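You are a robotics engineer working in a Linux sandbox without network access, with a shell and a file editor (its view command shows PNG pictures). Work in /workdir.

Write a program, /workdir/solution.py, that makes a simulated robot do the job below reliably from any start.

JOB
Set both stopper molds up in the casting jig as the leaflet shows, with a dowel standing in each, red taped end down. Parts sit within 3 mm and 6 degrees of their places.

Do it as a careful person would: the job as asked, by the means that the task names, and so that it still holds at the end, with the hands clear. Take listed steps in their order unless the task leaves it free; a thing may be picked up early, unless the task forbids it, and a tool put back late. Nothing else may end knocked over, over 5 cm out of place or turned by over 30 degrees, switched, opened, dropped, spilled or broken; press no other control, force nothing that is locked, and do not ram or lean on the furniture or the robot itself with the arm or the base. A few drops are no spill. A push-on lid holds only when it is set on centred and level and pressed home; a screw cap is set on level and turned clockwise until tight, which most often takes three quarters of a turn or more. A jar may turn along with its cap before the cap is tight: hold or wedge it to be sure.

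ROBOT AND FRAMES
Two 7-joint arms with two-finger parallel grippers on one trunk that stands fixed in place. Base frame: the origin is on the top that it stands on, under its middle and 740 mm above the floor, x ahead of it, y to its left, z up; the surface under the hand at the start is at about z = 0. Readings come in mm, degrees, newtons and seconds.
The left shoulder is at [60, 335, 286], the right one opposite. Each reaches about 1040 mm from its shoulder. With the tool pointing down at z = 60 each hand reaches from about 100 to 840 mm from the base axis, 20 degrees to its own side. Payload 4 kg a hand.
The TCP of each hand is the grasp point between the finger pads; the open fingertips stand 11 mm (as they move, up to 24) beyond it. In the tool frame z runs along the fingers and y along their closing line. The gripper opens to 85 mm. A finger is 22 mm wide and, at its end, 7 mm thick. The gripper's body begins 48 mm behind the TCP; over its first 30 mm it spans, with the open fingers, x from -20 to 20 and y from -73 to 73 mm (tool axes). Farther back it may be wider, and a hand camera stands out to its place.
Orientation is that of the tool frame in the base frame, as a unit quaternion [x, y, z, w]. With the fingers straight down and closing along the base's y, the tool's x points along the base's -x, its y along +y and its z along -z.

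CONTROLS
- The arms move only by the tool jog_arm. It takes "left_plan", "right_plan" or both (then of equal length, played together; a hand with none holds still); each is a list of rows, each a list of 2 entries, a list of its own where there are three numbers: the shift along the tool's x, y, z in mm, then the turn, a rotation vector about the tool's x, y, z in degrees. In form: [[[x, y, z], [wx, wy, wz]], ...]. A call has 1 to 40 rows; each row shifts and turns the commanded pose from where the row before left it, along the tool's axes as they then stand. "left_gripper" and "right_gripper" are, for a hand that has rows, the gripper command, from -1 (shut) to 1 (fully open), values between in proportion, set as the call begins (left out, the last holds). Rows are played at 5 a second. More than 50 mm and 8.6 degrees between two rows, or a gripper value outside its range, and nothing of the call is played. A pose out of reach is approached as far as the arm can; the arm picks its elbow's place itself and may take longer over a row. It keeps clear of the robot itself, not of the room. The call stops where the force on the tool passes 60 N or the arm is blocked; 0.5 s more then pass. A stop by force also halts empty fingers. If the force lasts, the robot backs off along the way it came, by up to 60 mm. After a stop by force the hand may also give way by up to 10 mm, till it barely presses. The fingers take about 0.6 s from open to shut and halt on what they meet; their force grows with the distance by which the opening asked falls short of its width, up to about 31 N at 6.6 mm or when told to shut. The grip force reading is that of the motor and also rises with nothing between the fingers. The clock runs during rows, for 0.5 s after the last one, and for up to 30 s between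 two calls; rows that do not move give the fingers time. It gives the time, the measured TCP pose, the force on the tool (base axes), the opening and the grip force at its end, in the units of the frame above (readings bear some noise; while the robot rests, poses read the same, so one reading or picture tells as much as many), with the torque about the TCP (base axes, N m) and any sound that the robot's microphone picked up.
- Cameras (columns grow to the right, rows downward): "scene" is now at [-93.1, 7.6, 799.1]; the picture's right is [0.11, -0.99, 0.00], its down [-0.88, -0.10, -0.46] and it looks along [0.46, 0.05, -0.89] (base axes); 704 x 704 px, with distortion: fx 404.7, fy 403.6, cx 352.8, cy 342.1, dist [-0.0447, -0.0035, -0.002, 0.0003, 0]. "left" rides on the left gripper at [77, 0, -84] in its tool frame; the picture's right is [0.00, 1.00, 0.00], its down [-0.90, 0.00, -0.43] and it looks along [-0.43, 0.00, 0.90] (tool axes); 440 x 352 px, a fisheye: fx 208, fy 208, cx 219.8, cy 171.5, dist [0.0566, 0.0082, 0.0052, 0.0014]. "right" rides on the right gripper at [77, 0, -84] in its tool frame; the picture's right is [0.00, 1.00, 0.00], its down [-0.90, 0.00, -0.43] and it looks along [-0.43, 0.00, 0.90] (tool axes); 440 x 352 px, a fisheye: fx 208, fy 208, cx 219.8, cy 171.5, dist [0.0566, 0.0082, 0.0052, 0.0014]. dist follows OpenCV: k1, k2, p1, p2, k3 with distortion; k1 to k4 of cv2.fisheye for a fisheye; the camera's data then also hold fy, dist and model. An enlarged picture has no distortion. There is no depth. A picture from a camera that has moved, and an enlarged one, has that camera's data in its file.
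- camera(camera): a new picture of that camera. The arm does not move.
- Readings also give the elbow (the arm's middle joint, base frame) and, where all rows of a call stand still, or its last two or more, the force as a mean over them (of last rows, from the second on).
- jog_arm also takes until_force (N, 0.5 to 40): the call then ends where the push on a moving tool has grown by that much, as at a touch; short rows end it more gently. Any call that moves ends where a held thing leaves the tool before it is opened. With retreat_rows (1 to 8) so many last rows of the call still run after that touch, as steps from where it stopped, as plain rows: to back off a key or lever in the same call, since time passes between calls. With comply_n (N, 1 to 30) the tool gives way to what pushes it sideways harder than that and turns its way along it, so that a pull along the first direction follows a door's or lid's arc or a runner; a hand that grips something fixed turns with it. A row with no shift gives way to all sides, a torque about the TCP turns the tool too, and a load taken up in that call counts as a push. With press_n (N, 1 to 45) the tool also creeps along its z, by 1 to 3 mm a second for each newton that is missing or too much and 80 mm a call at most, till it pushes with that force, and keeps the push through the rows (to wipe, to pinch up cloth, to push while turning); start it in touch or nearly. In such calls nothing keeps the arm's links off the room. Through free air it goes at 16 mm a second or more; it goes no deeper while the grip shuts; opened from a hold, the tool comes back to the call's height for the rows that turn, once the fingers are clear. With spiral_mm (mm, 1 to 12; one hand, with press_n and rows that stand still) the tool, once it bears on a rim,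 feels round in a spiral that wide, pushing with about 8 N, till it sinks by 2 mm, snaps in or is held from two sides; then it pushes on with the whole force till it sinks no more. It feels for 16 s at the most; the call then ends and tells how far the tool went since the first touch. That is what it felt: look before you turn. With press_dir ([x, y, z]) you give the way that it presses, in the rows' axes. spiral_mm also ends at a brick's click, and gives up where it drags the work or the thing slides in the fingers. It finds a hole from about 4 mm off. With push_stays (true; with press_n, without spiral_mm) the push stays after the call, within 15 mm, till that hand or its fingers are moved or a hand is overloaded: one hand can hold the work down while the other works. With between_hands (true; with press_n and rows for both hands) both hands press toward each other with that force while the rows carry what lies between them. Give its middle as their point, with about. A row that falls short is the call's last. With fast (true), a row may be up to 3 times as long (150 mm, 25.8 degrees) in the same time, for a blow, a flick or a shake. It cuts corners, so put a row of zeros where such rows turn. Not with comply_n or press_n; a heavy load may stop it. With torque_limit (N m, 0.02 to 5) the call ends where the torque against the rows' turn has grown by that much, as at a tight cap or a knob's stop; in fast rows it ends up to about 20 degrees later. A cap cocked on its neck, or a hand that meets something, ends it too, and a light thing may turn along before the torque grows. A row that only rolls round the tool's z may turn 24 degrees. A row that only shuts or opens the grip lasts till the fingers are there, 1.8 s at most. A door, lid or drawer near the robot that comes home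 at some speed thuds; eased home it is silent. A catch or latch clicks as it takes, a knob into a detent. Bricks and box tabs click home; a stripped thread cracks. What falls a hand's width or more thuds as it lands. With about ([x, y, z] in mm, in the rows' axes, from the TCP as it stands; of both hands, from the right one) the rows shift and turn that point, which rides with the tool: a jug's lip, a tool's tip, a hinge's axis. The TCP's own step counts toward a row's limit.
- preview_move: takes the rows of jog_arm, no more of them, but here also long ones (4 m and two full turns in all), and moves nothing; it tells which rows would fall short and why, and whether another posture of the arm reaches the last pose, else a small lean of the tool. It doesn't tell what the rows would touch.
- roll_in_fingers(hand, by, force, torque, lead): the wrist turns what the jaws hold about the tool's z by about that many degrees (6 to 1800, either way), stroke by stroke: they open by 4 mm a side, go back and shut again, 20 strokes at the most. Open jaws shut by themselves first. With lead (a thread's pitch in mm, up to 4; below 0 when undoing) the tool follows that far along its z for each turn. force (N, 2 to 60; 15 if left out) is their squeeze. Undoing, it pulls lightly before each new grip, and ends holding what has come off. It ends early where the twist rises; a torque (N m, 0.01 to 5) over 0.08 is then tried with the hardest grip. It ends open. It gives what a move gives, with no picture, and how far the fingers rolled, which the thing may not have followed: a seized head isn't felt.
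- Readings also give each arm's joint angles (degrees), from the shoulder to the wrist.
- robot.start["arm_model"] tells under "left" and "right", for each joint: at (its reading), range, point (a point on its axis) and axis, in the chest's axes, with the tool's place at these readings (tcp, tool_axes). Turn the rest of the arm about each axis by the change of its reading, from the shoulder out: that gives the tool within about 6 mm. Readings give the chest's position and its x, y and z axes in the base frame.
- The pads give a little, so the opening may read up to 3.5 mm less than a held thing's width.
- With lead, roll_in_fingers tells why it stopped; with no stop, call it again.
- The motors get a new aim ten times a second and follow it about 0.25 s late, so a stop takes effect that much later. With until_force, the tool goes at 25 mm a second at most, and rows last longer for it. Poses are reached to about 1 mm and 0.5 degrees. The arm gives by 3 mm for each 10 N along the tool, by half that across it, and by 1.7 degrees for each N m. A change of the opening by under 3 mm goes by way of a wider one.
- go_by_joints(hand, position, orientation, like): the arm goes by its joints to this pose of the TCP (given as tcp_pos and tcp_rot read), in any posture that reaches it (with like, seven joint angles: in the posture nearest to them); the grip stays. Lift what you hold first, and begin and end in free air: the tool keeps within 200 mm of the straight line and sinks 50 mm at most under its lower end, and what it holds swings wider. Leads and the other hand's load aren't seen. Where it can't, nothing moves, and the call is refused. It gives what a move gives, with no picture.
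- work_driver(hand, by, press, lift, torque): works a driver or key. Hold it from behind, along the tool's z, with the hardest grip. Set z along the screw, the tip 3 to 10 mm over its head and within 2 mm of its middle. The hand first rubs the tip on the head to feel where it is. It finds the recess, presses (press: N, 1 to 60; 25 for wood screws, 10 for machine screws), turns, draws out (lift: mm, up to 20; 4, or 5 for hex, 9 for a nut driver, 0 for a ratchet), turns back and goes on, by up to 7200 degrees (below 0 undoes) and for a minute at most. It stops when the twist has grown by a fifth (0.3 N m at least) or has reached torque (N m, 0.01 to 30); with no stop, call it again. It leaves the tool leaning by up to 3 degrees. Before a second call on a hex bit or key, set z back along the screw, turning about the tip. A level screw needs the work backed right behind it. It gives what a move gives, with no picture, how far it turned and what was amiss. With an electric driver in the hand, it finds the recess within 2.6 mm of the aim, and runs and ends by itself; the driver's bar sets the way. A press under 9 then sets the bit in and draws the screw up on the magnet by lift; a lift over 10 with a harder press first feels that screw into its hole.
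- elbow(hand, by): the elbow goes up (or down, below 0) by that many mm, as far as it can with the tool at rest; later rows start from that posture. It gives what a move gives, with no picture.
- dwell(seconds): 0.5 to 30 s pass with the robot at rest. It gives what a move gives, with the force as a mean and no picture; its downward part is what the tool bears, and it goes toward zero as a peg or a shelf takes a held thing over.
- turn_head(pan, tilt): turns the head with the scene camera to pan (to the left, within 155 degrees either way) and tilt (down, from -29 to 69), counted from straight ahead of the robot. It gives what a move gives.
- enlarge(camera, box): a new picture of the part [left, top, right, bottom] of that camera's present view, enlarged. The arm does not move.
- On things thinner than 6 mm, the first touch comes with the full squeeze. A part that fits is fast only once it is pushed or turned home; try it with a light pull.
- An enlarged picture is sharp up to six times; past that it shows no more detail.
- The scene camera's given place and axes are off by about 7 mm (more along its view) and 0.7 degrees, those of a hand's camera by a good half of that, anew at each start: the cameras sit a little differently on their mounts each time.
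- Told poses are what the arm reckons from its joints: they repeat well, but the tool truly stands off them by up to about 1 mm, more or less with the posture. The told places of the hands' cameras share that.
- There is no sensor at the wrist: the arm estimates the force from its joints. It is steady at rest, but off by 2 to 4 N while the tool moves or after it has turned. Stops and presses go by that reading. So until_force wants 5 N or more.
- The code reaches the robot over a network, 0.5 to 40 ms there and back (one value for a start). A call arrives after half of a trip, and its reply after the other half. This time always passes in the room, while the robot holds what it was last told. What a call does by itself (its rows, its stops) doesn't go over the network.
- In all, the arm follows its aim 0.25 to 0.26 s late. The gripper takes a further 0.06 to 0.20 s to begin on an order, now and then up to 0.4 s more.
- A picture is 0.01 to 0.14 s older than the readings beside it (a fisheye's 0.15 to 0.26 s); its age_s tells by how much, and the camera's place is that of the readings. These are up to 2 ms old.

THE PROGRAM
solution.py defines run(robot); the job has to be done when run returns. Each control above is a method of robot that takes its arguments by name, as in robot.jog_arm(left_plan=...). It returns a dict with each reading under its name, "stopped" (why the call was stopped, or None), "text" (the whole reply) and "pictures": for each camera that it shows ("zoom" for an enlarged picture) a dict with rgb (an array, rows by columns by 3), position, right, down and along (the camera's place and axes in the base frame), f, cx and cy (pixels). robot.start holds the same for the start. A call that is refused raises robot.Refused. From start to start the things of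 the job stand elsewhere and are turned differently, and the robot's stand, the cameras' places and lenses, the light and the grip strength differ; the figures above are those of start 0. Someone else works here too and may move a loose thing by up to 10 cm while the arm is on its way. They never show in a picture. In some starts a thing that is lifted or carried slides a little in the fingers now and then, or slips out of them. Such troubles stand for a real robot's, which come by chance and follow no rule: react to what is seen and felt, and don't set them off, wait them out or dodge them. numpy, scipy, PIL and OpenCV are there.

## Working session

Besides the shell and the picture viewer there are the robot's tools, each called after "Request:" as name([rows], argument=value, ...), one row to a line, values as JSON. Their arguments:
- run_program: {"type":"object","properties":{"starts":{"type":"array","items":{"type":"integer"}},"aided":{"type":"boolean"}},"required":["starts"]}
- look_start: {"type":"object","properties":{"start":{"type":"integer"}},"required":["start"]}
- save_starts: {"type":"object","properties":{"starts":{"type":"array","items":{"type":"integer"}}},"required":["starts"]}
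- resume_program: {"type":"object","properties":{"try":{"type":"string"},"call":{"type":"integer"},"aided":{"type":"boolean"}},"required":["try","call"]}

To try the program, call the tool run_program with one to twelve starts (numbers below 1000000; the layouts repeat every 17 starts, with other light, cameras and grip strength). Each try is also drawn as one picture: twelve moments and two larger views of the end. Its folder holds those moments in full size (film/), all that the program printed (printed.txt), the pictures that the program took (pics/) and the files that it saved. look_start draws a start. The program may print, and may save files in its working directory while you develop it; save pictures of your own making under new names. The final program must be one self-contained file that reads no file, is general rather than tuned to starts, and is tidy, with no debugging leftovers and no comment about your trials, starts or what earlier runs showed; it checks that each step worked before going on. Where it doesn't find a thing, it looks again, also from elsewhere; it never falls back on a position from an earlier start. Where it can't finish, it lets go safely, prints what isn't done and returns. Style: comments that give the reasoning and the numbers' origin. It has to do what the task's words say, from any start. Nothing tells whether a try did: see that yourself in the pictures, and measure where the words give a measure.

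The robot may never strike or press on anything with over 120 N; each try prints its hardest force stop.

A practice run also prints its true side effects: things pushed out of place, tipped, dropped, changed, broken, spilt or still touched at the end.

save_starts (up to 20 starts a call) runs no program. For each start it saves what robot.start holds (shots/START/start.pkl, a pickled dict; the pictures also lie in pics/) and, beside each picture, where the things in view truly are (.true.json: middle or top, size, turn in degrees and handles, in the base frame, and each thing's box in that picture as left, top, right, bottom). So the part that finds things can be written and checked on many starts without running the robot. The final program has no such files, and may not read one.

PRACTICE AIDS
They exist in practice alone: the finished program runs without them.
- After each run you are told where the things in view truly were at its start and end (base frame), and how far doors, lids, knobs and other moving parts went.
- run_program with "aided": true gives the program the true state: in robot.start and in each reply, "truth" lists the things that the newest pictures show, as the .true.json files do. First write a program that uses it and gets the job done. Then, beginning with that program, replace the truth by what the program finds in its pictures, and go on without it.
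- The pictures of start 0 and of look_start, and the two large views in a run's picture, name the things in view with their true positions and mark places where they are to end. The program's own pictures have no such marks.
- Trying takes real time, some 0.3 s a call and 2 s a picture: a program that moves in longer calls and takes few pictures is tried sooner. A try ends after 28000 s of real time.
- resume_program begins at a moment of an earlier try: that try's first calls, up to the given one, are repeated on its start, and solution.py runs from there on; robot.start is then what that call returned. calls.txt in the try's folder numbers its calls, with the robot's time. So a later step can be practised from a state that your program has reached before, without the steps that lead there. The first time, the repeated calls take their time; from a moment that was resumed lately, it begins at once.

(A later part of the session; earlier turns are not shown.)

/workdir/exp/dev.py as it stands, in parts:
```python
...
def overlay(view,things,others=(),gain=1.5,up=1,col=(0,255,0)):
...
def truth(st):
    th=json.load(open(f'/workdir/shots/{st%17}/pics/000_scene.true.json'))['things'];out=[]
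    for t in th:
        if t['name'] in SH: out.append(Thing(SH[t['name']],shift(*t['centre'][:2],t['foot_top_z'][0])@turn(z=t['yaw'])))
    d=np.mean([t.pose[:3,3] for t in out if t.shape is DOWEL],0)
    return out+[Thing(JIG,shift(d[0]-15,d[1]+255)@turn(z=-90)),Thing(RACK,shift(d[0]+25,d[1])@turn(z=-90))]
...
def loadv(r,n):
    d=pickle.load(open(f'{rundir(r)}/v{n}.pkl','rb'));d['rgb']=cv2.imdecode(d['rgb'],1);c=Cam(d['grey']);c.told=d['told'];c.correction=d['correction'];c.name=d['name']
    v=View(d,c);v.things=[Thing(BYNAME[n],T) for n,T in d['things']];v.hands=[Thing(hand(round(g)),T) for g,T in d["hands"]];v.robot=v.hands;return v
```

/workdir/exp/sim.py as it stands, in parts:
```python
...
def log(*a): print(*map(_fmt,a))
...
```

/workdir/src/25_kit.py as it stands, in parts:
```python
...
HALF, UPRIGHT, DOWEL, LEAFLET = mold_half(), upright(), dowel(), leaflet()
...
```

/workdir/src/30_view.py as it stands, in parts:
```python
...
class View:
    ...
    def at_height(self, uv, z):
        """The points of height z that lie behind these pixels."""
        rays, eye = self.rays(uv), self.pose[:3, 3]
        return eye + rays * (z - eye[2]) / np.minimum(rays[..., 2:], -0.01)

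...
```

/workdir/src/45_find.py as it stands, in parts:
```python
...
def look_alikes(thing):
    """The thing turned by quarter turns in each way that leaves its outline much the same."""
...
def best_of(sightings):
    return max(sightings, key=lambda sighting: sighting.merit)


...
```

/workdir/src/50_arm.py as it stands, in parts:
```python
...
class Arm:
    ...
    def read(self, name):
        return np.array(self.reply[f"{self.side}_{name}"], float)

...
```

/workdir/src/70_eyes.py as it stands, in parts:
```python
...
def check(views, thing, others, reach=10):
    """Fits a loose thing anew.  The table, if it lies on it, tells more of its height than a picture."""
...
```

```bash
cd /workdir && cat src/65_plan.py
```

```text
# ---------------------------------------------------------------------------
# The leaflet's steps, and how to take hold of a part for one of them.
# ---------------------------------------------------------------------------

@dataclass(eq=False)
class Step:
    name: str
    shape: Shape
    place: np.ndarray   # the part's pose in the jig's frame, whose y points away from the robot
    entry: float        # how far above its place it meets what it has to fit into
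    clear: float        # and how far above it is clear of all its neighbours
    snug: float = 0.0   # how far it is then pushed back, to leave the next part all the play


def leaflet_steps():
    depth, mold_top = JIG_TOP - JIG_FLOOR, JIG_FLOOR + HALF_TOP
    bar, floor = JIG_FLOOR + SHOULDER, JIG_FLOOR + HALF_FLOOR

    def both(name, shape, x, place, entry, clear=0, snug=0):
        return [Step(f"{side} {name}", shape, shift(s * x) @ place, entry, max(entry, clear), snug)
                for s, side in zip(SIDES, ("left", "right"))]

    return [*both("rear mold half", HALF, MOLD_X, shift(0, 10.7, JIG_FLOOR) @ turn(z=180), depth, snug=1.8),
            *both("front mold half", HALF, MOLD_X, shift(0, -10.6, JIG_FLOOR), depth, HALF_TOP),
            Step("collar", COLLAR, shift(z=JIG_TOP), mold_top - JIG_TOP, mold_top - JIG_TOP),
            *both("upright", UPRIGHT, UPRIGHT_X, shift(z=JIG_FLOOR), depth),
            Step("bridge bar", BAR, shift(z=bar), TENON_TOP - SHOULDER, TENON_TOP - SHOULDER),
            *both("dowel", DOWEL, MOLD_X, shift(z=floor), bar + BAR_HEIGHT - floor)]


STEPS = leaflet_steps()

# Where the pads may bear on each part: a point between them, the axis along which they close,
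# and a cost.  The first is the natural one; the others serve for a part that has fallen over.
GRIPS = {
    COLLAR: [((x, 0, 10), 1, abs(x) / 10) for x in (0, -25, 25)] + [((0, y, 10), 2, 4) for y in (-15, 15)],
    HALF: [((0, -3, 34), 0, 0), ((0, 2, 30), 0, 2)] + [((s * 19, 0, 34), 1, 4) for s in SIDES],
    BAR: [((x, 0, 10), axis, abs(x) / 10) for axis in (1, 2) for x in (0, -25, 25, -70, 70)],
    UPRIGHT: [((0, 0, z), axis, (78 - z) / 12 + (axis == 0) / 2) for axis in (1, 0) for z in (78, 50)],
    DOWEL: [((0, 0, z), 1, cost) for z, cost in ((140, 0), (162, 2), (85, 2), (20, 3))],
}
RELEASE = 10.0      # by how much the fingers open to let a part go


@dataclass(eq=False)
class Grasp:
    tool: np.ndarray    # the tool's pose in the part's frame
    width: float
    cost: float


@functools.lru_cache(maxsize=None)
def grasps(shape):
    """All ways to hold the shape: round each grip in steps of 15 degrees, deeper or less, or aside."""
    found = []
    for point, axis, cost in GRIPS[shape]:
        width = shape.size[axis]
        closing = (turn(z=90), np.eye(4), turn(x=90))[axis]
        # On a plate 20 mm thick the fingertips stay 3 mm short of its underside.
        deepest = 7 if shape in (COLLAR, BAR) else 13
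        asides = (0, -4, 4) + (-10, 10) * (shape is DOWEL)
        for angle, less, aside, flip in itertools.product(range(0, 360, 15), (0, 4, 9.8), asides, (0, 180)):
            tool = (shift(*point) @ closing @ turn(y=angle)
                    @ shift(aside, 0, deepest - less - fingertip(width)) @ turn(z=flip))
            found += [Grasp(roll @ tool, width, cost + less / 4 + abs(aside) / 6)
                      for roll in (shape.symmetries[:6] if shape is DOWEL else [np.eye(4)])]
    return found


@dataclass
class Plan:
    arm: Arm
    part: Thing
    grasp: Grasp
    opening: float
    lift: np.ndarray    # the shift that takes the part up
    goal: np.ndarray    # the part's pose in the end
    cost: float

    @property
    def ends(self):
        return self.part.pose @ self.grasp.tool, self.goal @ self.grasp.tool


@dataclass
class Drag:
    arm: Arm
    part: Thing
    touch: np.ndarray   # the tool's pose as its tip comes down on the part
    way: np.ndarray


def lean(T):
    """The tool's angle from straight down."""
    return np.degrees(np.arccos(np.clip(-T[..., 2, 2], -1, 1)))


def stretch(arm, point):
    """How far the point is from the arm's most comfortable reach."""
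    return abs(norm((point - arm.linkage.shoulder)[..., :2], axis=-1) - EASY_REACH)


def raised(arm, T, rise):
    """The pose so much higher: straight up if the arm reaches there, else at a slant toward its base."""
    inward = unit((arm.linkage.shoulder - T[:3, 3])[:2])
    poses = [shift(*slant * rise * inward, rise) @ T for slant in (0, 0.4, 0.8)]
    return next((P for P in poses if arm.linkage.allows(arm.linkage.postures(P)[0])), poses[0])


def ways_to_right(part):
    """Lists of attitudes in which to set a part down so that it is handier than now, the best list first."""
    shape = part.shape
    lists = [shape.rests[:1]]
    if shape in (COLLAR, BAR):
        # Held by its faces, a plate cannot be laid flat; let go at 40 degrees, it settles flat.
        tipped = [turn(x=s * 40) @ shape.rests[0] for s in SIDES]
        lists.append([shift(z=-carry(T, shape.points)[:, 2].min()) @ T for T in tipped])
    # What stands on its head has to be laid on its side first.
    uprightness = max((part.pose @ s)[2, 2] for s in shape.symmetries)
    lists.append([rest for rest in shape.rests[1:] if rest[2, 2] > max(uprightness - 0.5, -0.5)])
    # Of the poses that are all the same for the shape, take the one that needs the least tipping.
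    return [[max((rest @ s for s in shape.symmetries), key=lambda T: T[2, :3] @ part.pose[2, :3]) for rest in rests]
            for rests in lists if rests]


def above_table(T, grasp):
    """Whether the fingertips stay 2 mm above the table; to get round a dowel they have to go lower."""
    return carry(T, hand(round(grasp.width)).points)[:, 2].min() > (0.5 if grasp.width < 10 else 2)


class Planner:
    """Chooses part, arm and grasp: as upright as can be, and with room round the hand at both ends."""

    LOOK, HIGH = 70.0, 140.0    # how far back from the grasp the hand takes its close and its wide look

    def __init__(self, table):
        self.table = table
        self.failures = []      # (arm, tool pose) at either end of each plan that went wrong

    def pick_up(self, arm, part, grasp):
        """(cost, opening, lift) of taking the part so, or None."""
        table, T, shut = self.table, part.pose @ grasp.tool, hand(round(grasp.width))
        way_in = [T @ shift(z=-back) for back in (0, 25, self.LOOK)]
        # A tenth of the hand's points is enough to rule most grasps out quickly.
        if not (above_table(T, grasp) and table.room(shut.cloud[::10], [T], part) > 2.5 and table.reaches(arm, *way_in)):
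            return None
        choices = []
        for slack in (10, 5):
            opening = round(grasp.width + 2 * slack)
            cloud = hand(opening).cloud
            room = table.room(cloud, way_in, part)
            if room > 2.5 and min(clearance(carry(W, cloud), [part]) for W in way_in[:2]) > 3:
                choices.append((0.4 * max(0, 14 - room) + 0.2 * (10 - slack), opening))
            if room > 14:
                break
        if choices:
            held = np.r_[shut.cloud, carry(inverse(grasp.tool), part.shape.cloud)]
            # It may touch a neighbour where it stands, but has to come no nearer on the way up.
            least = min(3, table.room(held, [T], part)) - 1.5
            for way in (np.array([0, 0, 1.0]), -T[:3, 2]):
                way_up = [shift(*way * far) @ T for far in (12, 25, 40, 55)]
                if way[2] > 0.3 and table.reaches(arm, way_up[-1]) and table.room(held, way_up, part) > least:
                    return (*min(choices), 40 * way)
        return None

    def put_down(self, arm, part, grasp, goal, clear):
        """The cost of bringing the part to its goal in that grasp, or None."""
        T, shut = goal @ grasp.tool, hand(round(grasp.width))
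        way_in, way_out = [shift(z=clear + 25) @ T, shift(z=clear / 2) @ T, T], [T, T @ shift(z=-self.LOOK)]
        if not (above_table(T, grasp) and self.table.room(shut.cloud[::10], [T], part) > 1.5
                and self.table.reaches(arm, *way_in, *way_out)):
            return None
        room = self.table.room(shut.cloud, way_in, part)
        if room > 1.5:
            room = min(room, self.table.room(hand(round(grasp.width + RELEASE)).cloud, way_out, part))
        return 0.2 * max(0, 8 - room) if room > 1.5 else None

    def open_spots(self, part):
        """Three spots on bare table, not far from the part, which a hand reaches from many sides."""
        table, cloud, rated, found = self.table, hand(OPEN).cloud[::15], [], []
        for spot in corners(range(170, 540, 40), range(-380, 390, 40), [0]):
            if table.room(np.r_[arc(20, 10), arc(45, 10)], [shift(*spot)], part) > 15:
                leaning = [pointing_down(*spot[:2], 50, yaw) @ turn(y=-45) for yaw in range(0, 360, 45)]
                sides = sum(table.room(cloud, [T], part) > 10 and any(table.reaches(arm, T) for arm in table.arms)
                            for T in leaning)
                rated.append((norm(spot - part.middle) / 200 - sides, spot))
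        for _, spot in sorted(rated, key=lambda entry: entry[0]):
            if all(norm(spot - other) > 70 for other in found):
                found.append(spot)
        return found[:3]

    def free_places(self, part, spots, rests):
        """New poses for the part, with its grip over one of the spots and room all round."""
        shape = part.shape
        poses = [shift(*spot) @ turn(z=yaw) @ shift(*-carry(rest, GRIPS[shape][0][0])[:2]) @ rest
                 for spot in spots for rest in rests for yaw in range(0, 360, 45)]
        return [T for T in poses if self.table.room(shape.cloud, [T], part) > 15 and not near(part, Thing(shape, T), 30, 30)]

    def failed(self, arm, T):
        """How often something went wrong with the tool near that pose."""
        return sum(a is arm and np.less(apart(T, other), (30, 40)).all() for a, other in self.failures)

    def plan(self, part, goals, clear, favourite):
        """The cheapest plan that brings the part to one of the goals, or None."""
        arms, holds = self.table.arms, grasps(part.shape)
        holds = [g for g in holds if lean(part.pose @ g.tool) < 92 and above_table(part.pose @ g.tool, g)]
        if not (holds and goals):
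            return None
        tools = np.array([grasp.tool for grasp in holds])
        ends = part.pose @ tools, np.array(goals)[:, None] @ tools
        # The square shares a quarter turn evenly between both ends.
        awkward = [g.cost for g in holds] + sum(lean(T) / 20 + (lean(T) / 30) ** 2 for T in ends)
        awkward[lean(ends[1]) > 92] = np.inf
        costs = np.array([awkward + sum((stretch(arm, T[..., :3, 3]) / 200) ** 2 for T in ends)
                          + 0.5 * (arm is not favourite) for arm in arms])

        @functools.lru_cache(maxsize=None)
        def pick_up(arm, grasp):
            return self.failed(arm, part.pose @ grasp.tool) < 2 and self.pick_up(arm, part, grasp)

        best = None
        for a, g, h in zip(*np.unravel_index(np.argsort(costs, axis=None, kind="stable"), costs.shape)):
            cost, arm, goal, grasp = costs[a, g, h], arms[a], goals[g], holds[h]
            # The slow checks only add to a cost; a little more is not worth going through all options.
            if cost + 1.5 >= (best.cost if best else np.inf):
                break
            last = self.put_down(arm, part, grasp, goal, clear) if pick_up(arm, grasp) else None
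            if last is not None:
                first, opening, lift = pick_up(arm, grasp)
                plan = Plan(arm, part, grasp, opening, lift, goal, cost + first + last)
                plan.cost += sum(self.failed(arm, end) for end in plan.ends)
                if not best or plan.cost < best.cost:
                    best = plan
        return best

    def drag(self, part):
        """How shut fingers can press on the part and draw it to where its grip has more room, or None."""
        table, shape = self.table, part.shape
        cloud = carry(part.pose, shape.cloud)
        grip = cloud[norm(shape.cloud - GRIPS[shape][0][0], axis=1) < 15 + np.median(shape.size) / 2]
        top = max(cloud, key=lambda point: point[2] - norm((point - part.middle)[:2]))
        along = heading(part.pose[:3, np.argmax(shape.size * norm(part.pose[:2, :3], axis=0))])

        def cost(way):
            reach = min(stretch(arm, part.middle + way) for arm in table.arms)
            room = table.room(grip, [shift(*way)], part) + table.room(cloud, [shift(*way[:2], 50)], part) / 2
            return norm(way) / 30 + (reach / 100) ** 2 - room

        # Drawn sideways, a dowel would roll out from under the fingers.
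        ways = [way for far in (30, 60, 100, 150, 200, 270)
                for way in arc(far, 0, angles=along + np.arange(0, 360, 180 if shape is DOWEL else 30))]
        tip = ring(span(22), span(14), fingertip(0))
        touches = []
        for tilt, aside, yaw in itertools.product((0, 25, 50), (0, -4.5, 4.5), range(0, 360, 45)):
            T = pointing_down(0, 0, 0, along + yaw) @ turn(y=-tilt)
            lowest = carry(T, tip)[carry(T, tip)[:, 2] < carry(T, tip)[:, 2].min() + 0.1].mean(0)
            touches.append(shift(*top - lowest) @ T @ shift(y=aside))
        least = min(3, table.room(cloud, [np.eye(4)], part)) - 2
        for way in sorted((way for way in ways if cost(way) < cost(np.zeros(3)) - 2), key=cost):
            path = between([np.eye(4), shift(*way)], mm=15)
            if table.room(cloud, path, part) > least:
                for T, arm in itertools.product(touches, sorted(table.arms, key=lambda arm: stretch(arm, top))):
                    poses = [T @ shift(z=-self.LOOK), T] + [S @ T for S in path]
                    if (self.failed(arm, T) < 2 and table.reaches(arm, poses[0], T, poses[-1])
                            and all(table.room(hand(0).cloud, [P], part) > 1 for P in poses)):
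                        return Drag(arm, part, T, way)
        return None

    def routes(self, arm, goal, load):
        """Ways up, across and down to the goal that keep clear of all things, the best first.

        load is what the hand holds, in the tool frame.
        """
        cloud = hand(round(arm.gap if load else max(arm.gap, arm.opening))).cloud
        if load:
            cloud = np.r_[cloud, carry(load.pose, load.shape.cloud)]
        ends = arm.aim, goal

        def clear(poses, room, margin):
            # Where the way begins or ends in a narrow place, the margin builds up from there.
            limits = [(end[:3, 3], room(end) - 1.5) for end in ends]
            return all(room(T) >= min(margin, *[r + 0.1 * norm((T[:3, 3] - p)[:2]) for p, r in limits])
                       for T in between([arm.aim] + poses))

        def from_things(T):
            return min(self.table.room(cloud, [T]), carry(T, cloud)[:, 2].min())

        def from_strays(T):
            return clearance(carry(T, cloud), strays)

        # Someone may have moved a loose part by 10 cm since it was seen.
        strays = [Thing(Shape("", None, [post(100 + norm(t.shape.size[:2]) / 2, (0, t.points[:, 2].max()))], []),
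                        shift(*t.middle[:2])) for t in self.table.loose + self.table.lost if t.shape is not DOWEL]
        # A level way is preferred to a slanting one, which passes lower over what may have gone unseen.
        rises = sorted(itertools.product((0, 20, 45, 75, 110, 150, 200, 260), repeat=2),
                       key=lambda rise: sum(rise) + 2 * abs(arm.aim[2, 3] + rise[0] - goal[2, 3] - rise[1]))
        for margin, wary in ((22, True), (22, False), (8, False)):
            for first, last in rises:
                begin, end = raised(arm, arm.aim, first), raised(arm, goal, last)
                route = [begin] * (first > 0) + arm.swing(begin, end) + [goal]
                if (self.table.reaches(arm, *route[:-1])
                        and (not wary or clear(route, from_strays, 8)) and clear(route, from_things, margin)):
                    yield route
```

```bash
cd /workdir && cat src/80_job.py
```

```text
# ---------------------------------------------------------------------------
# The job.
# ---------------------------------------------------------------------------

TOUCH = 6.0     # N: the least push that the arm's estimate tells from its own noise
SEATED = 2.5    # mm over its place: the rim of a pocket would hold a part 14 mm over it


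class Job:
    def __init__(self, robot):
        self.robot, self.arms = robot, []
        self.arms += [Arm(robot, side, self.arms) for side in ("left", "right")]
        self.table = Table(self.arms)
        self.eyes = Eyes(robot, self.table)
        self.planner = Planner(self.table)
        self.arm = None             # the one arm that is out over the table
        self.load = None            # what it holds, in its tool frame
        self.width = 0.0            # and how wide that is between the pads
        self.guard = {}             # options for moves through free air
        self.first_views = None     # the head's pictures from before anything was touched
        self.inspected = []         # (shape, spot) where a hand has looked since the last survey

    # ----- Moving about -----

    def held(self):
        return Thing(self.load.shape, self.arm.tcp @ self.load.pose)

    def hold(self):
        return Grasp(inverse(self.load.pose), self.width, 0)

    def check_load(self):
        # The opening may read up to 3.5 mm less than the width of what is held: 4.5 for a dowel.
        if self.load and self.arm.gap < 3.5:
            self.let_go(fall=self.held().points[:, 2].min())
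            raise Trouble("the part left the fingers")

    def let_go(self, fall=0.0):
        self.table.lose(self.held().moved([0, 0, -fall, 0, 0, 0]))
        self.load = None
        self.arm.grip(self.width + RELEASE)

    def move(self, poses, speed):
        """A move that is meant to meet nothing."""
        stopped = self.arm.jog(poses, speed, **self.guard)
        self.check_load()
        if stopped:
            if "force" in stopped:
                # Something stands about that the cameras missed: from now on all moves end at a light push.
                self.guard = {"until_force": 2.5 * TOUCH}
            raise Trouble(f"the arm was stopped ({stopped})")

    def feel(self, goal, speed=25.0):
        """A move that ends at a touch.  Gives whether it did."""
        stopped = self.arm.jog([goal], speed, until_force=TOUCH)
        self.check_load()
        return bool(stopped)

    def travel(self, goal):
        arm, speed = self.arm, 160.0 if self.load else 240.0
        arm.raise_elbow()
        routes = []
        for route in itertools.islice(self.planner.routes(arm, goal, self.load), 4):
            if arm.can_follow(route):
                return self.move(route, speed)
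            routes.append(route)
        if not routes:
            raise Trouble("there is no clear way for the arm")
        # On a long way the elbow may drift until a joint is at its end, so go it piece by piece.
        for waypoint in routes[0]:
            arm.raise_elbow()
            if not arm.can_follow([waypoint]):
                raise Trouble("the arm cannot follow its way")
            self.move([waypoint], speed)

    def park(self, arm):
        """Up above all that stands on the table, in from the wall, and to the rest in a known posture."""
        height = max(arm.rest[2, 3], arm.aim[2, 3])
        arm.jog([shift(z=height - arm.aim[2, 3]) @ arm.aim], 150)
        out = (arm.aim[:3, 3] - arm.linkage.shoulder)[:2]
        arm.jog([shift(*unit(out) * EASY_REACH - out, height - arm.aim[2, 3]) @ arm.aim], 150)
        if not arm.by_joints(arm.rest) and arm.jog(arm.swing(arm.aim, arm.rest)):
            raise Trouble(f"the {arm.side} arm does not get to its rest")

    def use(self, arm):
        """Takes the other arm out of the way."""
        if self.arm not in (None, arm):
            try:
                self.travel(self.arm.rest)
            except Trouble:
                self.park(self.arm)
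        self.arm = arm

    def look_from(self, arm, vantage):
        """Brings an open hand there, ready for a picture.  Gives whether it could."""
        self.use(arm)
        arm.opening = OPEN
        try:
            self.travel(vantage)
        except Trouble:
            return False
        arm.settle()
        return True

    # ----- Getting to know the table -----

    def prepare(self):
        table, eyes = self.table, self.eyes
        for arm in self.arms:
            self.park(arm)
        for pan in (0, 20, -20):
            self.robot.turn_head(pan=pan, tilt=62)
            self.arms[0].settle()
            view = eyes.head.wide()
            eyes.find_fixtures(view, LEAFLET, 3)
            table.jig = next(iter(eyes.find_fixtures(view, JIG, 1)), None)
            if table.jig:
                break
        else:
            raise Impasse("the casting jig is not to be seen")
        # The jig is the same both ways round; its y is taken to point away from the robot.
        away = table.jig.pose[:3, 1] * np.sign(table.jig.pose[:3, 1] @ table.jig.middle)
        table.jig.pose = shift(*table.jig.middle[:2]) @ turn(z=heading(away) - 90)
        # The head cannot make out what stands over 640 mm to the side of the jig.
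        table.off_limits += [Thing(NEIGHBOUR, table.jig.pose @ shift(s * (640 + NEIGHBOUR.size[0] / 2))) for s in SIDES]
        # The first hand corrects where the head saw the jig; the second only has to agree.
        for arm, doubt in zip(self.arms, (15, 1)):
            self.calibrate(arm, doubt)
        self.use(None)
        eyes.head.calibrate(list(filter(None, [eyes.see_jig(eyes.head)])), table.jig, doubt=0)
        # Only now does the head's camera tell true places.
        table.fixed = [thing for thing in table.fixed if thing.shape is not LEAFLET]
        eyes.find_fixtures(view, LEAFLET, 3)
        # The room's wall may begin right behind the leaflets' props; 380 mm leave room for these.
        depth = max(carry(inverse(table.jig.pose), thing.points)[:, 1].max() for thing in table.fixed)
        table.off_limits.append(Thing(WALL, table.jig.pose @ shift(y=max(depth, 380))))
        table.rack = next(iter(eyes.find_fixtures(eyes.head.enlarge(eyes.kit_box), RACK, 1)), None)
        self.survey()
        self.search(PARTS)

    def calibrate(self, arm, doubt):
        """Views of the jig with the hand turned three ways tell its camera's error from the head's."""
        jig, sightings = self.table.jig, []
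        for along, yaw in ((-50, 170), (0, 90), (50, 10), (0, 50), (0, 130)):
            # At this height the fingers pass over everything but the leaflets.
            over_jig = carry(jig.pose, [along * arm.outward, -15, 215])
            if self.look_from(arm, pointing_down(*over_jig, yaw * arm.outward)):
                sightings += filter(None, [self.eyes.see_jig(arm.camera)])
            for three in itertools.combinations(sightings, 3):
                found, misfit = arm.camera.calibrate(three, jig, doubt)
                if misfit < 1.2:
                    jig.pose = found
                    return
                arm.camera.correction = np.eye(4)
        raise Impasse(f"the {arm.side} hand's views of the jig do not agree")

    def survey(self):
        """Takes stock with the head's camera; a hand looks closer where that leaves a part missing."""
        table, eyes = self.table, self.eyes
        self.use(None)
        views = [eyes.head.enlarge(eyes.kit_box), eyes.head.wide()]
        eyes.review_placed(views[0])
        eyes.review(views[0], table.loose)
        eyes.recover(views[0])
        for view in views:
            eyes.find_parts(view)
        table.clutter = Clutter(views[1], table.things())
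        pairs = list(zip(views, self.first_views or [None, None]))
        self.first_views, self.inspected = self.first_views or views, []
        for shape in (shape for shape in PARTS if table.missing(shape) > 0):
            last_seen = [t.middle * [1, 1, 0] for t in table.lost if t.shape is shape]
            spots = [spot for view, earlier in pairs for spot in eyes.traces(view, shape, earlier)]
            spots.sort(key=lambda spot: norm(np.array(last_seen or [table.jig.middle]) - spot, axis=1).min())
            for spot in spots[:5] + last_seen:
                self.inspect(shape, spot)
        table.lost.clear()

    def search(self, shapes):
        """Goes over the table with the hands' cameras, first where the trunk hides it from the head."""
        for spot in corners((90, 480, 290), (140, -140, -430, 430), [0]):
            missing = [shape for shape in shapes if self.table.missing(shape) > 0]
            if missing and any(self.look_from(*vantage) for vantage in itertools.islice(self.vantages(spot), 3)):
                view = self.arm.camera.wide(arc(220, 0, *spot[:2]))
                self.eyes.find_parts(view)
                for shape in missing:
                    for trace in self.eyes.traces(view, shape)[:2]:
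                        self.inspect(shape, trace)

    def vantages(self, spot):
        """(arm, pose) from which a hand's camera looks down at the spot, from its different sides."""
        arms = sorted(self.arms, key=lambda arm: stretch(arm, spot) + 200 * (arm is not self.arm))
        for arm, out, yaw in itertools.product(arms, (10, 90), (135, 45, 180, 90, 0, -135, -90, -45)):
            T = pointing_down(*spot[:2], 235, yaw * arm.outward) @ shift(x=out)
            sight = np.linspace((T @ HAND_CAMERA)[:3, 3], spot + [0, 0, 60], 60)[:45]
            if (self.table.reaches(arm, T) and self.table.room(hand(OPEN).cloud, [T]) > 15
                    and clearance(sight, self.table.fixed) > 0):
                yield arm, T

    def inspect(self, shape, spot):
        """Looks for a missing part round the spot: with the head, and from two sides with a hand."""
        if self.table.missing(shape) <= 0 or any(s is shape and norm(p - spot) < 50 for s, p in self.inspected):
            return
        self.inspected.append((shape, spot))
        self.use(None)
        region = np.r_[arc(60 + shape.size.max() / 2, 0, *spot[:2]), arc(60, 130, *spot[:2])]
        views = [self.eyes.head.frame(region)]
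        for arm, T in self.vantages(spot):
            new_side = all(norm((T @ HAND_CAMERA - view.pose)[:3, 3]) > 110 for view in views)
            if len(views) < 3 and new_side and self.look_from(arm, T):
                views.append(arm.camera.frame(region))
        if len(views) > 1:
            self.eyes.find_anyhow(views, shape, spot)

    # ----- Handling one part -----

    def still_there(self, part, mm, degrees):
        """Whether the hand sees the part about where it is thought to be; its pose is brought up to date."""
        self.arm.settle()
        seen = self.eyes.look_at(self.arm, part)
        there = seen.likely and near(seen.thing, part, mm, degrees)
        if there:
            part.pose = aligned(seen.thing, part)
        return there

    def drag(self, plan):
        """Draws a part along under shut fingers, which grip it better than the table does."""
        arm, part, before = plan.arm, plan.part, plan.part.middle
        # It counts as a failure at once, so that one which moves nothing is not made over and over.
        self.planner.failures.append((arm, plan.touch))
        self.use(arm)
        arm.opening = 0
        self.travel(plan.touch @ shift(z=-Planner.LOOK))
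        there = self.still_there(part, 8, 8)
        self.table.lose(part)
        touch = shift(*part.middle - before) @ plan.touch
        if there and self.feel(touch @ shift(z=5)) and apart(touch, arm.tcp)[0] < 4:
            arm.jog([shift(*plan.way) @ arm.aim], 25, press_n=TOUCH, press_dir=(-arm.aim[2, :3]).tolist())
            arm.aim, part.pose = arm.tcp, shift(*plan.way) @ part.pose
        self.move([arm.aim @ shift(z=-Planner.LOOK * there)], 50)

    def pick(self, plan):
        """Takes the part up.  Someone may move things meanwhile, so it looks three times on the way."""
        arm, part, table = plan.arm, plan.part, self.table

        def grasp_pose(back=0.0):
            return part.pose @ plan.grasp.tool @ shift(z=-back)

        def reach_in():
            # Round a dowel that lies, the fingertips may brush the table at the very end.
            self.feel(grasp_pose())
            return apart(grasp_pose(), arm.tcp)[0] < 4

        def close_on_it():
            if apart(grasp_pose(), arm.tcp)[0] > 1.5:
                self.feel(grasp_pose(), 10)
            arm.grip(0)
            return plan.grasp.width - 4.5 < arm.gap < plan.grasp.width + 2

        self.use(arm)
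        arm.opening = plan.opening
        looks = [grasp_pose(back) for back in (Planner.HIGH, 105) if table.reaches(arm, grasp_pose(back))]
        before = grasp_pose(Planner.LOOK)
        self.travel(next((T for T in looks if table.room(hand(plan.opening).cloud, [T], part) > 5), before))
        arm.settle()
        view = arm.camera.wide(arc(200, 0, *part.middle[:2]))
        self.eyes.review(view, [t for t in table.loose if norm(t.middle - part.middle) < 220])
        self.eyes.find_parts(view)
        way = part in table.loose and self.planner.pick_up(arm, part, plan.grasp)
        if not way:
            raise Trouble("things are not where they were")
        _, arm.opening, lift = way
        self.move([before], 100)
        if not (self.still_there(part, 8, 8) and reach_in() and self.still_there(part, 4, 5) and close_on_it()):
            table.lose(part)
            arm.grip(way[1])
            self.move([before], 60)
            raise Trouble("the part is not where the hand expected it")
        table.loose.remove(part)
        self.load, self.width = Thing(part.shape, inverse(arm.tcp) @ part.pose), plan.grasp.width
        self.move([shift(*lift) @ arm.aim], 40)

    def release(self):
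        """Opens the fingers a little, and draws them back along their length."""
        self.let_go()
        self.move([self.arm.aim @ shift(z=-Planner.LOOK)], 50)

    def tool_for(self, place, height):
        """The tool's pose for the held part to be so high over the place."""
        return shift(z=height) @ place.pose @ inverse(self.load.pose)

    def height_over(self, place):
        return self.held().middle[2] - place.middle[2]

    def measure_load(self, place):
        """Looks how the part lies in the hand.  Gives by how much that differs from what was thought,
        or None if it is not to be made out."""
        self.arm.settle()
        self.check_load()
        before = self.held()
        seen = self.eyes.in_hand(self.arm, before, place)
        if not seen.likely:
            return None
        self.load.pose = inverse(self.arm.tcp) @ seen.thing.pose
        log('hold changed', difference(self.load.pose @ inverse(before.pose) @ self.arm.tcp, np.eye(4)))
        return norm(seen.thing.points - before.points, axis=1).max()

    def steer(self, place):
        """Brings the held part over its place.  The arm sticks and slips by about half a millimetre,
        but its readings tell where it really is."""
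        for _ in range(6):
            error = difference(place.pose, self.held().pose)
            if np.abs(error[:2]).max() < 0.3:
                break
            self.feel(shift(*0.7 * error[:2]) @ self.arm.aim, 10)
        log('steered', _, error)

    def lower(self, place, height, speed):
        """Lowers the held part to that height over its place.  Gives whether it touched on the way."""
        touched = self.feel(shift(z=height - self.height_over(place)) @ self.arm.aim, speed)
        log('lowered', height, touched, difference(place.pose, self.held().pose), self.arm.read('joint angles').round())
        return touched

    def work_in(self, place):
        """Feels round for the opening with a part that has caught on an edge."""
        arm = self.arm
        arm.jog([arm.aim], press_n=10, spiral_mm=2.5, press_dir=(-arm.aim[2, :3]).tolist())
        arm.aim = arm.tcp
        self.check_load()
        log('spiral', difference(place.pose, self.held().pose))
        self.lower(place, -4, 10)

    def insert(self, step, place):
        """Brings the held part down into its place, and lets go once it sits on the floor there."""
        arm, table = self.arm, self.table
        # High enough for a part that has slid down by 20 mm, or tipped by 8 degrees, on the way.
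        hover = step.clear + 25 + 0.07 * step.shape.size[0]
        # Later tries begin a little aside, where the part shows against another background.
        for aside in (0, 0, -20, 20, 0):
            self.travel(shift(*aside * table.jig.pose[:2, 1]) @ self.tool_for(place, hover))
            slid = self.measure_load(place)
            if table.room(hand(round(self.width)).cloud, [self.tool_for(place, 0)]) < -0.5:
                raise Trouble("the part has slid so that the fingers would be in the way")
            if slid is None or slid > 8 or self.feel(self.tool_for(place, step.clear + 5)):
                continue
            if (self.measure_load(place) or 0) > 3:
                continue
            self.steer(place)
            if step.clear > step.entry and not self.lower(place, step.entry + 3, 15):
                self.steer(place)
            self.lower(place, -4, 10 if step.entry < 50 else 20)
            if self.height_over(place) > SEATED:
                self.measure_load(place)
                error = difference(place.pose, self.held().pose)
                if self.height_over(place) > SEATED and norm(error[:2]) < 3.5 and norm(error[3:5]) < 8:
                    self.work_in(place)
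            if self.height_over(place) < SEATED:
                if step.snug:
                    self.feel(shift(*step.snug * table.jig.pose[:2, 1], 0.5) @ arm.aim, 5)
                self.release()
                arm.settle()
                return self.eyes.in_place(arm, place)
            self.move([shift(z=step.clear + 10 - self.height_over(place)) @ arm.aim], 40)
        raise Trouble("the part does not go in")

    def set_down(self, goal):
        """Puts the held part on the table; by touch alone, if it cannot be made out."""
        place = Thing(self.load.shape, goal)
        self.travel(self.tool_for(place, 40))
        self.measure_load(place)
        self.feel(self.tool_for(place, 10))
        self.lower(place, -15, 10)
        self.release()

    def put_aside(self):
        """Empties the hand: on bare table if it can, else on whatever lies below it."""
        part, planner = self.held(), self.planner
        rests = [rest @ s for rest in part.shape.rests for s in part.shape.symmetries]
        handiest = min(rests, key=lambda rest: lean(rest @ self.hold().tool))
        as_held = shift(*-part.middle[:2], -part.points[:, 2].min()) @ part.pose
        spots = planner.open_spots(part)
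        goals = [goal for rest in (handiest, as_held) for goal in planner.free_places(part, spots, [rest])
                 if planner.put_down(self.arm, part, self.hold(), goal, 15) is not None]
        for goal in goals[::3][:4]:
            with contextlib.suppress(Trouble):
                if self.load:
                    self.set_down(goal)
        if self.load:
            self.feel(shift(z=-self.held().points[:, 2].min() - 5) @ self.arm.aim)
            self.release()

    # ----- The steps -----

    def choose(self, step):
        """A plan that brings a part straight to its place, or else one that leaves it handier; or None."""
        table, planner, shape = self.table, self.planner, step.shape
        place = table.place(step).pose
        way_in = np.vstack([carry(shift(z=z) @ place, shape.cloud) for z in np.linspace(0, step.clear, 3)])
        # What has fallen on the place has to be the first to go.
        parts = ([t for t in table.loose if clearance(way_in, [t]) < 0]
                 or [t for t in table.loose if t.shape is shape])
        goals = [place @ s for s in shape.symmetries]
        plans = list(filter(None, (planner.plan(t, goals, step.clear, self.arm) for t in parts if t.shape is shape)))
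        if plans:
            # Beside a rear half the fingers have less room, so the awkward halves go in first.
            fair = [plan for plan in plans if plan.cost < 12 and step.snug]
            return max(fair, key=lambda p: p.cost) if fair else min(plans, key=lambda p: p.cost)
        for part in parts:
            spots = planner.open_spots(part)
            for rests in ways_to_right(part):
                plan = planner.plan(part, planner.free_places(part, spots, rests), 15, self.arm)
                if plan:
                    return plan
        return next(filter(None, map(planner.drag, parts)), None)

    def attempt(self, step):
        plan = self.choose(step)
        if not plan:
            self.survey()
            self.search([step.shape])
            if step in self.table.placed:
                return
            self.planner.failures.clear()
            plan = self.choose(step)
        if not plan:
            seen = any(t.shape is step.shape for t in self.table.loose)
            raise Impasse(f"no {step.shape.name} {'can be taken hold of' if seen else 'is to be seen'}")
        if isinstance(plan, Drag):
            return self.drag(plan)
        goal = Thing(plan.part.shape, plan.goal)
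        try:
            self.pick(plan)
            if near(goal, self.table.place(step), 1, 1):
                self.insert(step, goal)
            else:
                self.set_down(plan.goal)
        except Trouble:
            self.planner.failures += [(plan.arm, end) for end in plan.ends]
            raise

    def work(self):
        """Goes through the leaflet's steps, always at the first one whose part is not seen at its place."""
        table, tries = self.table, collections.Counter()
        while table.to_do():
            step = table.to_do()[0]
            tries[step] += 1
            if tries[step] > 20:
                raise Impasse(f"the {step.name} could not be set")
            try:
                if self.load:
                    self.put_aside()
                elif not table.lost:
                    self.attempt(step)
                if table.lost or not table.to_do():
                    self.survey()
            except Trouble as trouble:
                print(f"{step.name}: {trouble}")

    def clear_hands(self):
        with contextlib.suppress(Trouble):
            if self.load:
                self.put_aside()
        with contextlib.suppress(Trouble):
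            self.use(None)


def run(robot):
    job = Job(robot)
    try:
        job.prepare()
        job.work()
    except (Trouble, Impasse, robot.Refused) as reason:
        print(f"Stopping: {reason}.")
    finally:
        job.clear_hands()
    left = [step.name for step in job.table.to_do()]
    print(f"Not done: {', '.join(left)}." if left else "All ten parts are seen at their places.")
```

```bash
cd /workdir && cat exp/dev.py exp/sim.py exp/log.py exp/sab.py /tmp/t3.py exp/t_plan.py; ls; ls tries | tail -12
```

```text
import glob,pickle,time,sys,json
for _f in sorted(glob.glob('/workdir/src/[0-9]*.py')): exec(compile(open(_f).read(),_f,'exec'))
sys.path.insert(0,'/workdir')
from mont import mont
np.set_printoptions(precision=2,suppress=True,linewidth=170)
class Cam:
    def __init__(s,grey=(100,100,100)): s.correction=np.eye(4);s.arms=[];s.grey=np.array(grey,float)
def overlay(view,things,others=(),gain=1.5,up=1,col=(0,255,0)):
    im=np.ascontiguousarray(np.clip(view.rgb[...,::-1]*gain,0,255).astype(np.uint8))
    if up>1: im=cv2.resize(im,None,fx=up,fy=up,interpolation=cv2.INTER_CUBIC)
    for t in things:
        if not len(t.shape.edges):
            m=cv2.resize(view.mask([t]),im.shape[1::-1],interpolation=cv2.INTER_NEAREST);cv2.drawContours(im,cv2.findContours(m,cv2.RETR_LIST,cv2.CHAIN_APPROX_NONE)[0],-1,(0,200,255),1);continue
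        P,_=visible_samples(view,t,[o for o in others if o is not t],5)
        for u in view.pixels(carry(inverse(view.pose)@t.pose,P)): cv2.circle(im,tuple((((u+.5)*up-.5)*16).round().astype(int)),10,col,-1,cv2.LINE_AA,4)
    return im
def loadpic(f):
    f=f[:-4] if f.endswith('.png') else f
    d=json.load(open(f+'.json'));d['rgb']=cv2.imread(f+'.png')[...,::-1];return d
SH={'mold half':HALF,'mold collar':COLLAR,'upright':UPRIGHT,'bridge bar':BAR,'taped dowel':DOWEL}
def truth(st):
    th=json.load(open(f'/workdir/shots/{st%17}/pics/000_scene.true.json'))['things'];out=[]
    for t in th:
        if t['name'] in SH: out.append(Thing(SH[t['name']],shift(*t['centre'][:2],t['foot_top_z'][0])@turn(z=t['yaw'])))
    d=np.mean([t.pose[:3,3] for t in out if t.shape is DOWEL],0)
    return out+[Thing(JIG,shift(d[0]-15,d[1]+255)@turn(z=-90)),Thing(RACK,shift(d[0]+25,d[1])@turn(z=-90))]
def desc(t): return f"{t.shape.name} {t.middle.round(1)} yaw {heading(t.pose[:3,0]):.1f} up {t.pose[2,:3].round(2)}"
BYNAME={s.name:s for s in (HALF,COLLAR,UPRIGHT,BAR,DOWEL,JIG,RACK,LEAFLET,TRUNK,ARM_BASE,WALL)}
def rundir(r):
    return sorted(glob.glob(f'/workdir/runs/*_start{r}'))[-1] if '_' not in str(r) else f'/workdir/runs/{r}'
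def loadv(r,n):
    d=pickle.load(open(f'{rundir(r)}/v{n}.pkl','rb'));d['rgb']=cv2.imdecode(d['rgb'],1);c=Cam(d['grey']);c.told=d['told'];c.correction=d['correction'];c.name=d['name']
    v=View(d,c);v.things=[Thing(BYNAME[n],T) for n,T in d['things']];v.hands=[Thing(hand(round(g)),T) for g,T in d["hands"]];v.robot=v.hands;return v
# offline Job from a saved view
exec(open('/workdir/exp/dev.py').read())
exec(open('/workdir/exp/log.py').read().split('_LOG =')[0]+'def _fmt'+open('/workdir/exp/log.py').read().split('def _fmt')[1].split('def log')[0])
def log(*a): print(*map(_fmt,a))
class Fake:
    class Refused(Exception): pass
    def __init__(s,st): s.start=pickle.load(open(f'/workdir/shots/{st%17}/start.pkl','rb'))
def set_arm(a,T,gap=85):
    q=a.linkage.postures(T)[0];r=dict(a.reply);s=a.side
    r.update({s+'_tcp_pos':T[:3,3],s+'_tcp_rot':Rotation.from_matrix(T[:3,:3]).as_quat(),s+'_finger_gap':gap,s+'_joint angles':q,s+'_elbow':a.linkage.frames(q)[0][:3,3]})
    a.note(r);a.aim=a.tcp;a.opening=gap
def job_of(st,things):
    job=Job(Fake(st));t=job.table
    t.jig=[x for x in things if x.shape is JIG][0];t.rack=next((x for x in things if x.shape is RACK),None)
    t.fixed+=[x for x in things if x.shape not in GRIPS and x.shape not in (TRUNK,WALL)]
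    t.off_limits+=[Thing(NEIGHBOUR,t.jig.pose@shift(s*1140)) for s in SIDES]
    if 1:
        t.off_limits.append(Thing(WALL,t.jig.pose@shift(y=max(380,*[carry(inverse(t.jig.pose),x.points)[:,1].max() for x in t.fixed]))))
    for x in things:
        if x.shape in GRIPS: t.add(x)
    for a in job.arms: set_arm(a,a.rest)
    return job
def job_at(r,n):
    v=loadv(r,n);return job_of(int(rundir(r).split('start')[-1]),v.things)
def job_true(st):
    th=json.load(open(f'/workdir/shots/{st%17}/pics/000_scene.true.json'))['things']
    L=[Thing(LEAFLET,shift(*t['centre'][:2])@turn(z=t['yaw'])@shift(y=-75)) for t in th if t['name']=='leaflet']
    T=truth(st);j=T[-2].pose
    return job_of(st,T+L+[Thing(LEAFLET,shift(j[0,3]+185,j[1,3]-632)@turn(z=-90))])


# ---- development logging (not part of the final program) ----
import time as _time, traceback as _tb, pickle as _pickle
_LOG = open('log.txt', 'w'); _CLOCK = [0.0, 0]; _TRUTH = {}
def _fmt(a):
    if isinstance(a, Thing): return f"<{a.shape.name} {_fmt(a.middle)} yaw {heading(a.pose[:3,0]):.1f} up {_fmt(a.pose[2,:3])}>"
    if isinstance(a, Sighting): return f"{_fmt(a.thing)} q{a.quality:.2f} f{a.filled:.2f} e{a.evidence:.0f}"
    if isinstance(a, Plan): T=a.part.pose@a.grasp.tool; return f"Plan({a.arm.side} {_fmt(a.part)} tcp {_fmt(T[:3,3])} lean {lean(T):.0f}/{lean(a.goal@a.grasp.tool):.0f} cam {heading(T[:3,0]):.0f}/{heading((a.goal@a.grasp.tool)[:3,0]):.0f} w {a.grasp.width:.0f} gc {a.grasp.cost:.1f} open {a.opening} cost {a.cost:.1f})"
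    if isinstance(a, Drag): return f'Drag({a.arm.side} {_fmt(a.part)} {_fmt(a.touch)} {_fmt(a.way)})'
    if isinstance(a, (Shape, Step)): return a.name
    if isinstance(a, Arm): return a.side
    if isinstance(a, View): return f"pic{a.number}"
    if isinstance(a, Camera): return a.name
    if isinstance(a, np.ndarray) and a.shape == (4, 4): return f"T({_fmt(a[:3,3])} cam {heading(a[:3,0]):.0f} lean {lean(a):.0f})"
    if isinstance(a, np.ndarray) and a.ndim > 1: return f"arr{a.shape}"
    if isinstance(a, (np.ndarray, list, tuple)): return '[' + ' '.join(map(_fmt, a)) + ']'
    if isinstance(a, (float, np.floating)): return f"{a:.2f}".rstrip('0').rstrip('.') if abs(a) < 20 else f"{a:.1f}"
    return str(a)
def log(*a): print(f"{_CLOCK[0]:.0f}s #{_CLOCK[1]}", *map(_fmt, a), file=_LOG, flush=True)
def _trace(cls, name, args=True):
    f = getattr(cls, name, None)
    if f is None: return
    def g(self, *a, **k):
        t = _time.process_time()
        if args == 'enter': log('>', name, *a)
        try: r = f(self, *a, **k)
        except Trouble as e: log('!', name, repr(e)); raise
        if name == 'find' and a[2] == 0: return r
        if args != 'enter' or r is not None: log(name, *(a if args is True else ()), '->', r, f"({_time.process_time()-t:.1f})")
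        return r
    setattr(cls, name, g)
for _n in ('find_fixtures',): _trace(Eyes, _n)
for _n in ('look_at', 'in_hand'): _trace(Eyes, _n, False)
for _n in ( 'survey', 'calibrate', 'travel', 'set_down', 'attempt', 'inspect', 'search', 'put_aside', 'park'): _trace(Job, _n, 'enter')
_trace(Job, 'choose', False)
_cal = Camera.calibrate
def _cal2(self, s, jig, doubt):
    r = _cal(self, s, jig, doubt); log('calibrated', self.name, difference(self.correction, np.eye(4)), r[0][:3, 3], heading(r[0][:3, 0]), 'misfit', r[1]); return r
Camera.calibrate = _cal2
_enl = Camera.enlarge; _JOB = []
def _enl2(self, box):
    v = _enl(self, box); v.number = _CLOCK[1]; job = _JOB[0]
    things = [(t.shape.name, t.pose) for t in job.table.things() + ([job.held()] if job.load else [])]
    _pickle.dump(dict(rgb=cv2.imencode('.png', v.rgb.astype(np.uint8))[1], f=v.f, cx=v.centre[0], cy=v.centre[1], told=v.told, correction=self.correction, grey=self.grey, name=self.name,
                      things=things, hands=[(a.gap, a.tcp) for a in job.arms]), open(f'v{v.number}.pkl', 'wb'))
    return v
Camera.enlarge = _enl2
_init = Job.__init__
def _init2(self, robot): _init(self, robot); _JOB.append(self)
Job.__init__ = _init2
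class _Spy:
    def __init__(s, r): s._r = r; s.start = r.start; s.Refused = r.Refused
    def __getattr__(s, n):
        def f(**k):
            try: r = getattr(s._r, n)(**k)
            except s.Refused as e: log('REFUSED', n, str(e)[:200]); raise
            _CLOCK[0] = r.get('time_s', _CLOCK[0]); _CLOCK[1] += 1
            with open('calls.log', 'a') as o: print(_CLOCK[1], n, {a: (len(b) if 'plan' in a else b) for a, b in k.items()}, r['text'].replace('\n', ' | '), file=o)
            if n == 'preview_move' and 'fall short' in r['text']: log('preview', r['text'][:250].replace('\n', ' '))
            if r.get('stopped') and 'until_force' not in k: log('STOPPED', r['stopped'])
            for key in r:
                if 'sound' in key or 'heard' in key: log('SOUND', r[key])
            if r.get('truth'):
                with open('truth.log', 'a') as o: print(_CLOCK[1], _CLOCK[0], [(t['name'], t['centre'], t['yaw'], t['tilt']) for t in (r['truth']['things'] if isinstance(r['truth'], dict) else r['truth']) if 'centre' in t], file=o)
            return r
        return f
_run = run
def run(robot):
    try: _run(_Spy(robot))
    except Exception: log(_tb.format_exc()); print('EXC', _tb.format_exc()[-300:])
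    log('end', _time.process_time())


# ---- development only: lets parts fall on purpose, to practise the recovery ----
_jog = Arm.jog; _SAB = {}
def _jog2(self, poses, speed=240.0, **options):
    job = _JOB[0]
    if 'rng' not in _SAB: _SAB['rng'] = np.random.default_rng(int(abs(self.robot.start['pictures']['scene']['f']) * 1000)); _SAB['left'] = dict(SABOTAGE)
    rng = _SAB['rng']
    if job.load and job.arm is self and not options:
        if _SAB.get('load') is not job.load:
            _SAB['load'] = job.load; name = job.load.shape.name; _SAB['at'] = None
            if rng.random() < _SAB['left'].get(name, 0): _SAB['at'] = 1
            _SAB['left'][name] = _SAB['left'].get(name, 0) - (1 if _SAB['at'] is not None else 0)
        if _SAB['at'] is not None:
            _SAB['at'] -= 1
            if _SAB['at'] < 0:
                _SAB['at'] = None
                way = between([self.aim] + poses, 8, 4); k = int(rng.integers(len(way) // 2 if len(way) < 8 else 1, len(way)))
                _jog(self, way[:k], speed); self.opening = job.width + 14
                d = unit(np.r_[rng.normal(size=2), 0])
                _jog(self, [shift(*d * 8) @ self.aim], 240); _jog(self, [shift(z=25) @ self.aim @ shift(z=-35)], 150); self.opening = 0; _jog(self, [self.aim], 100)
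                log('SABOTAGE', job.load.shape, self.tcp, self.gap)
                return 'the held thing left the tool'
    return _jog(self, poses, speed, **options)
Arm.jog = _jog2
exec(open('/workdir/exp/sim.py').read())
import re,os
res=collections.defaultdict(list)
for d in sorted(glob.glob('/workdir/runs/02[2-6]_start*')):
    r=os.path.basename(d);st=int(r.split('start')[1]);T=truth(st)
    for line in open(d+'/log.txt'):
        if '> attempt' in line: break
        m=re.match(r'\d+s #(\d+)   candidate <(mold half|upright|bridge bar|collar) \[(\S+) (\S+) ',line)
        if not m: continue
        p=np.array([float(m[3]),float(m[4])]);t=min(T,key=lambda t:norm(t.middle[:2]-p))
        if norm(t.middle[:2]-p)>10 or t.shape.name!=m[2]: continue
        v=loadv(r,int(m[1]));s=check([v],t,v.things,6);s2=right_way_round([v],s,v.things)
        if s2 is not s or s2.lead<1.15: log(r,m[1],t,s,s2,s2.lead,"|",line.strip()[20:])
        res[m[2]].append((s2.lead,s2 is s,s.quality,s.filled,*(s.thing.middle-t.middle)))
# dry run of plans and routes on all layouts
exec(open('/workdir/exp/sim.py').read())
for st in map(int,sys.argv[1:]):
    job=job_true(st);t=job.table;P=job.planner;out=[];t0=time.time();cur=None
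    def go(a,T,load=None):
        r=next(P.routes(a,T,load),None)
        if r is None: out.append(f'\n   NOWAY {a.side} {_fmt(a.aim)}->{_fmt(T)}\n')
        set_arm(a,T,a.gap)
    n=0
    while t.to_do() and n<20:
        n+=1;step=t.to_do()[0];c=job.choose(step)
        if not c: out.append('NONE');break
        p,direct=c;a=p.arm
        if job.arm not in(None,a): go(job.arm,job.arm.rest)
        job.arm=a;set_arm(a,a.aim,p.opening);G,E=p.ends
        looks=[G@shift(z=-b) for b in(140,105) if t.reaches(a,G@shift(z=-b)) and t.room(hand(p.opening).cloud,[G@shift(z=-b)],p.part)>5]
        go(a,(looks+[G@shift(z=-70)])[0])
        t.loose.remove(p.part);set_arm(a,shift(*p.lift)@G,p.grasp.width);load=Thing(p.part.shape,inverse(p.grasp.tool))
        go(a,shift(z=step.clear+25+.07*step.shape.size[0] if direct else 40)@E,load)
        t.add(Thing(p.part.shape,p.goal));set_arm(a,E@shift(z=-70),p.grasp.width+10)
        out.append(f"{a.side[0]}{'' if direct else '*'}{p.cost:.0f}"+(f"(w{p.grasp.width:.0f} {lean(G):.0f}/{lean(E):.0f})" if p.cost>4.5 else ''))
    print(st,*out,f'{time.time()-t0:.0f}s',flush=True)
build.sh
cl.py
exp
lg.sh
mont.py
pics
runs
shots
solution.py
src
start0
sub.pyls: cannot access 'tries': No such file or directory
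```

```bash
cd /workdir && cat > /tmp/t4.py <<'EOF'
exec(open('/workdir/exp/sim.py').read())
ims=[]
for r,n in (('023_start16',58),('023_start16',59),('023_start22',55),('023_start13',66),('026_start3',52)):
    v=loadv(r,n);T=truth(int(r.split('start')[1]))
    c=v.at_height(v.size/2,23);t=min([t for t in T if t.shape is HALF],key=lambda t:norm(t.middle-c))
    s=check([v],t,v.things,6)
    riv=[check([v],x,v.things,6) for x in look_alikes(s.thing)];b=best_of(riv)
    log(r,n,s,b)
    ims+=[overlay(v,[],gain=1.8),overlay(v,[s.thing],gain=1.8),overlay(v,[b.thing],gain=1.8)]
ims=[cv2.resize(i,(420,420),interpolation=cv2.INTER_AREA)[60:360,60:360] for i in ims]
cv2.imwrite('/tmp/a.png',np.hstack([np.vstack(ims[k:k+3]) for k in range(0,15,3)]))
EOF
python /tmp/t4.py; sed -i 's/p,direct=c;a=p.arm/p=c;direct=near(Thing(p.part.shape,p.goal),t.place(step),1,1);a=p.arm/' exp/t_plan.py; (python exp/t_plan.py $(seq 0 16) > /tmp/plan.txt 2>&1 &)
```

```text
023_start16 58 <mold half [330.7 278.8 23.3] yaw 165.8 up [0 0 1]> q0.84 f1.00 e109 <mold half [330.5 278.7 23.5] yaw 165.8 up [0 -0 -1]> q0.99 f1.00 e105
023_start16 59 <mold half [420.7 -115.3 23.4] yaw 117.9 up [0 0 1]> q0.77 f1.00 e102 <mold half [420.5 -115.3 23.5] yaw 117.8 up [0 -0 -1]> q0.99 f1.00 e100
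023_start22 55 <mold half [166.6 313.9 23.4] yaw 127.4 up [0 0 1]> q0.78 f0.94 e120 <mold half [166.6 313.8 23.3] yaw 127.4 up [0 -0.01 -1]> q0.96 f0.94 e108
023_start13 66 <mold half [259.5 225.9 23.4] yaw 144.3 up [0 0 1]> q0.83 f0.99 e117 <mold half [259.4 225.8 23.1] yaw 144.4 up [0 -0 -1]> q0.94 f0.99 e94
026_start3 52 <mold half [488.0 330.0 23.1] yaw 31.4 up [-0 -0 1]> q0.89 f1.00 e137 <mold half [487.5 329.8 23.0] yaw -148.6 up [0 -0 -1]> q0.94 f0.99 e114
```

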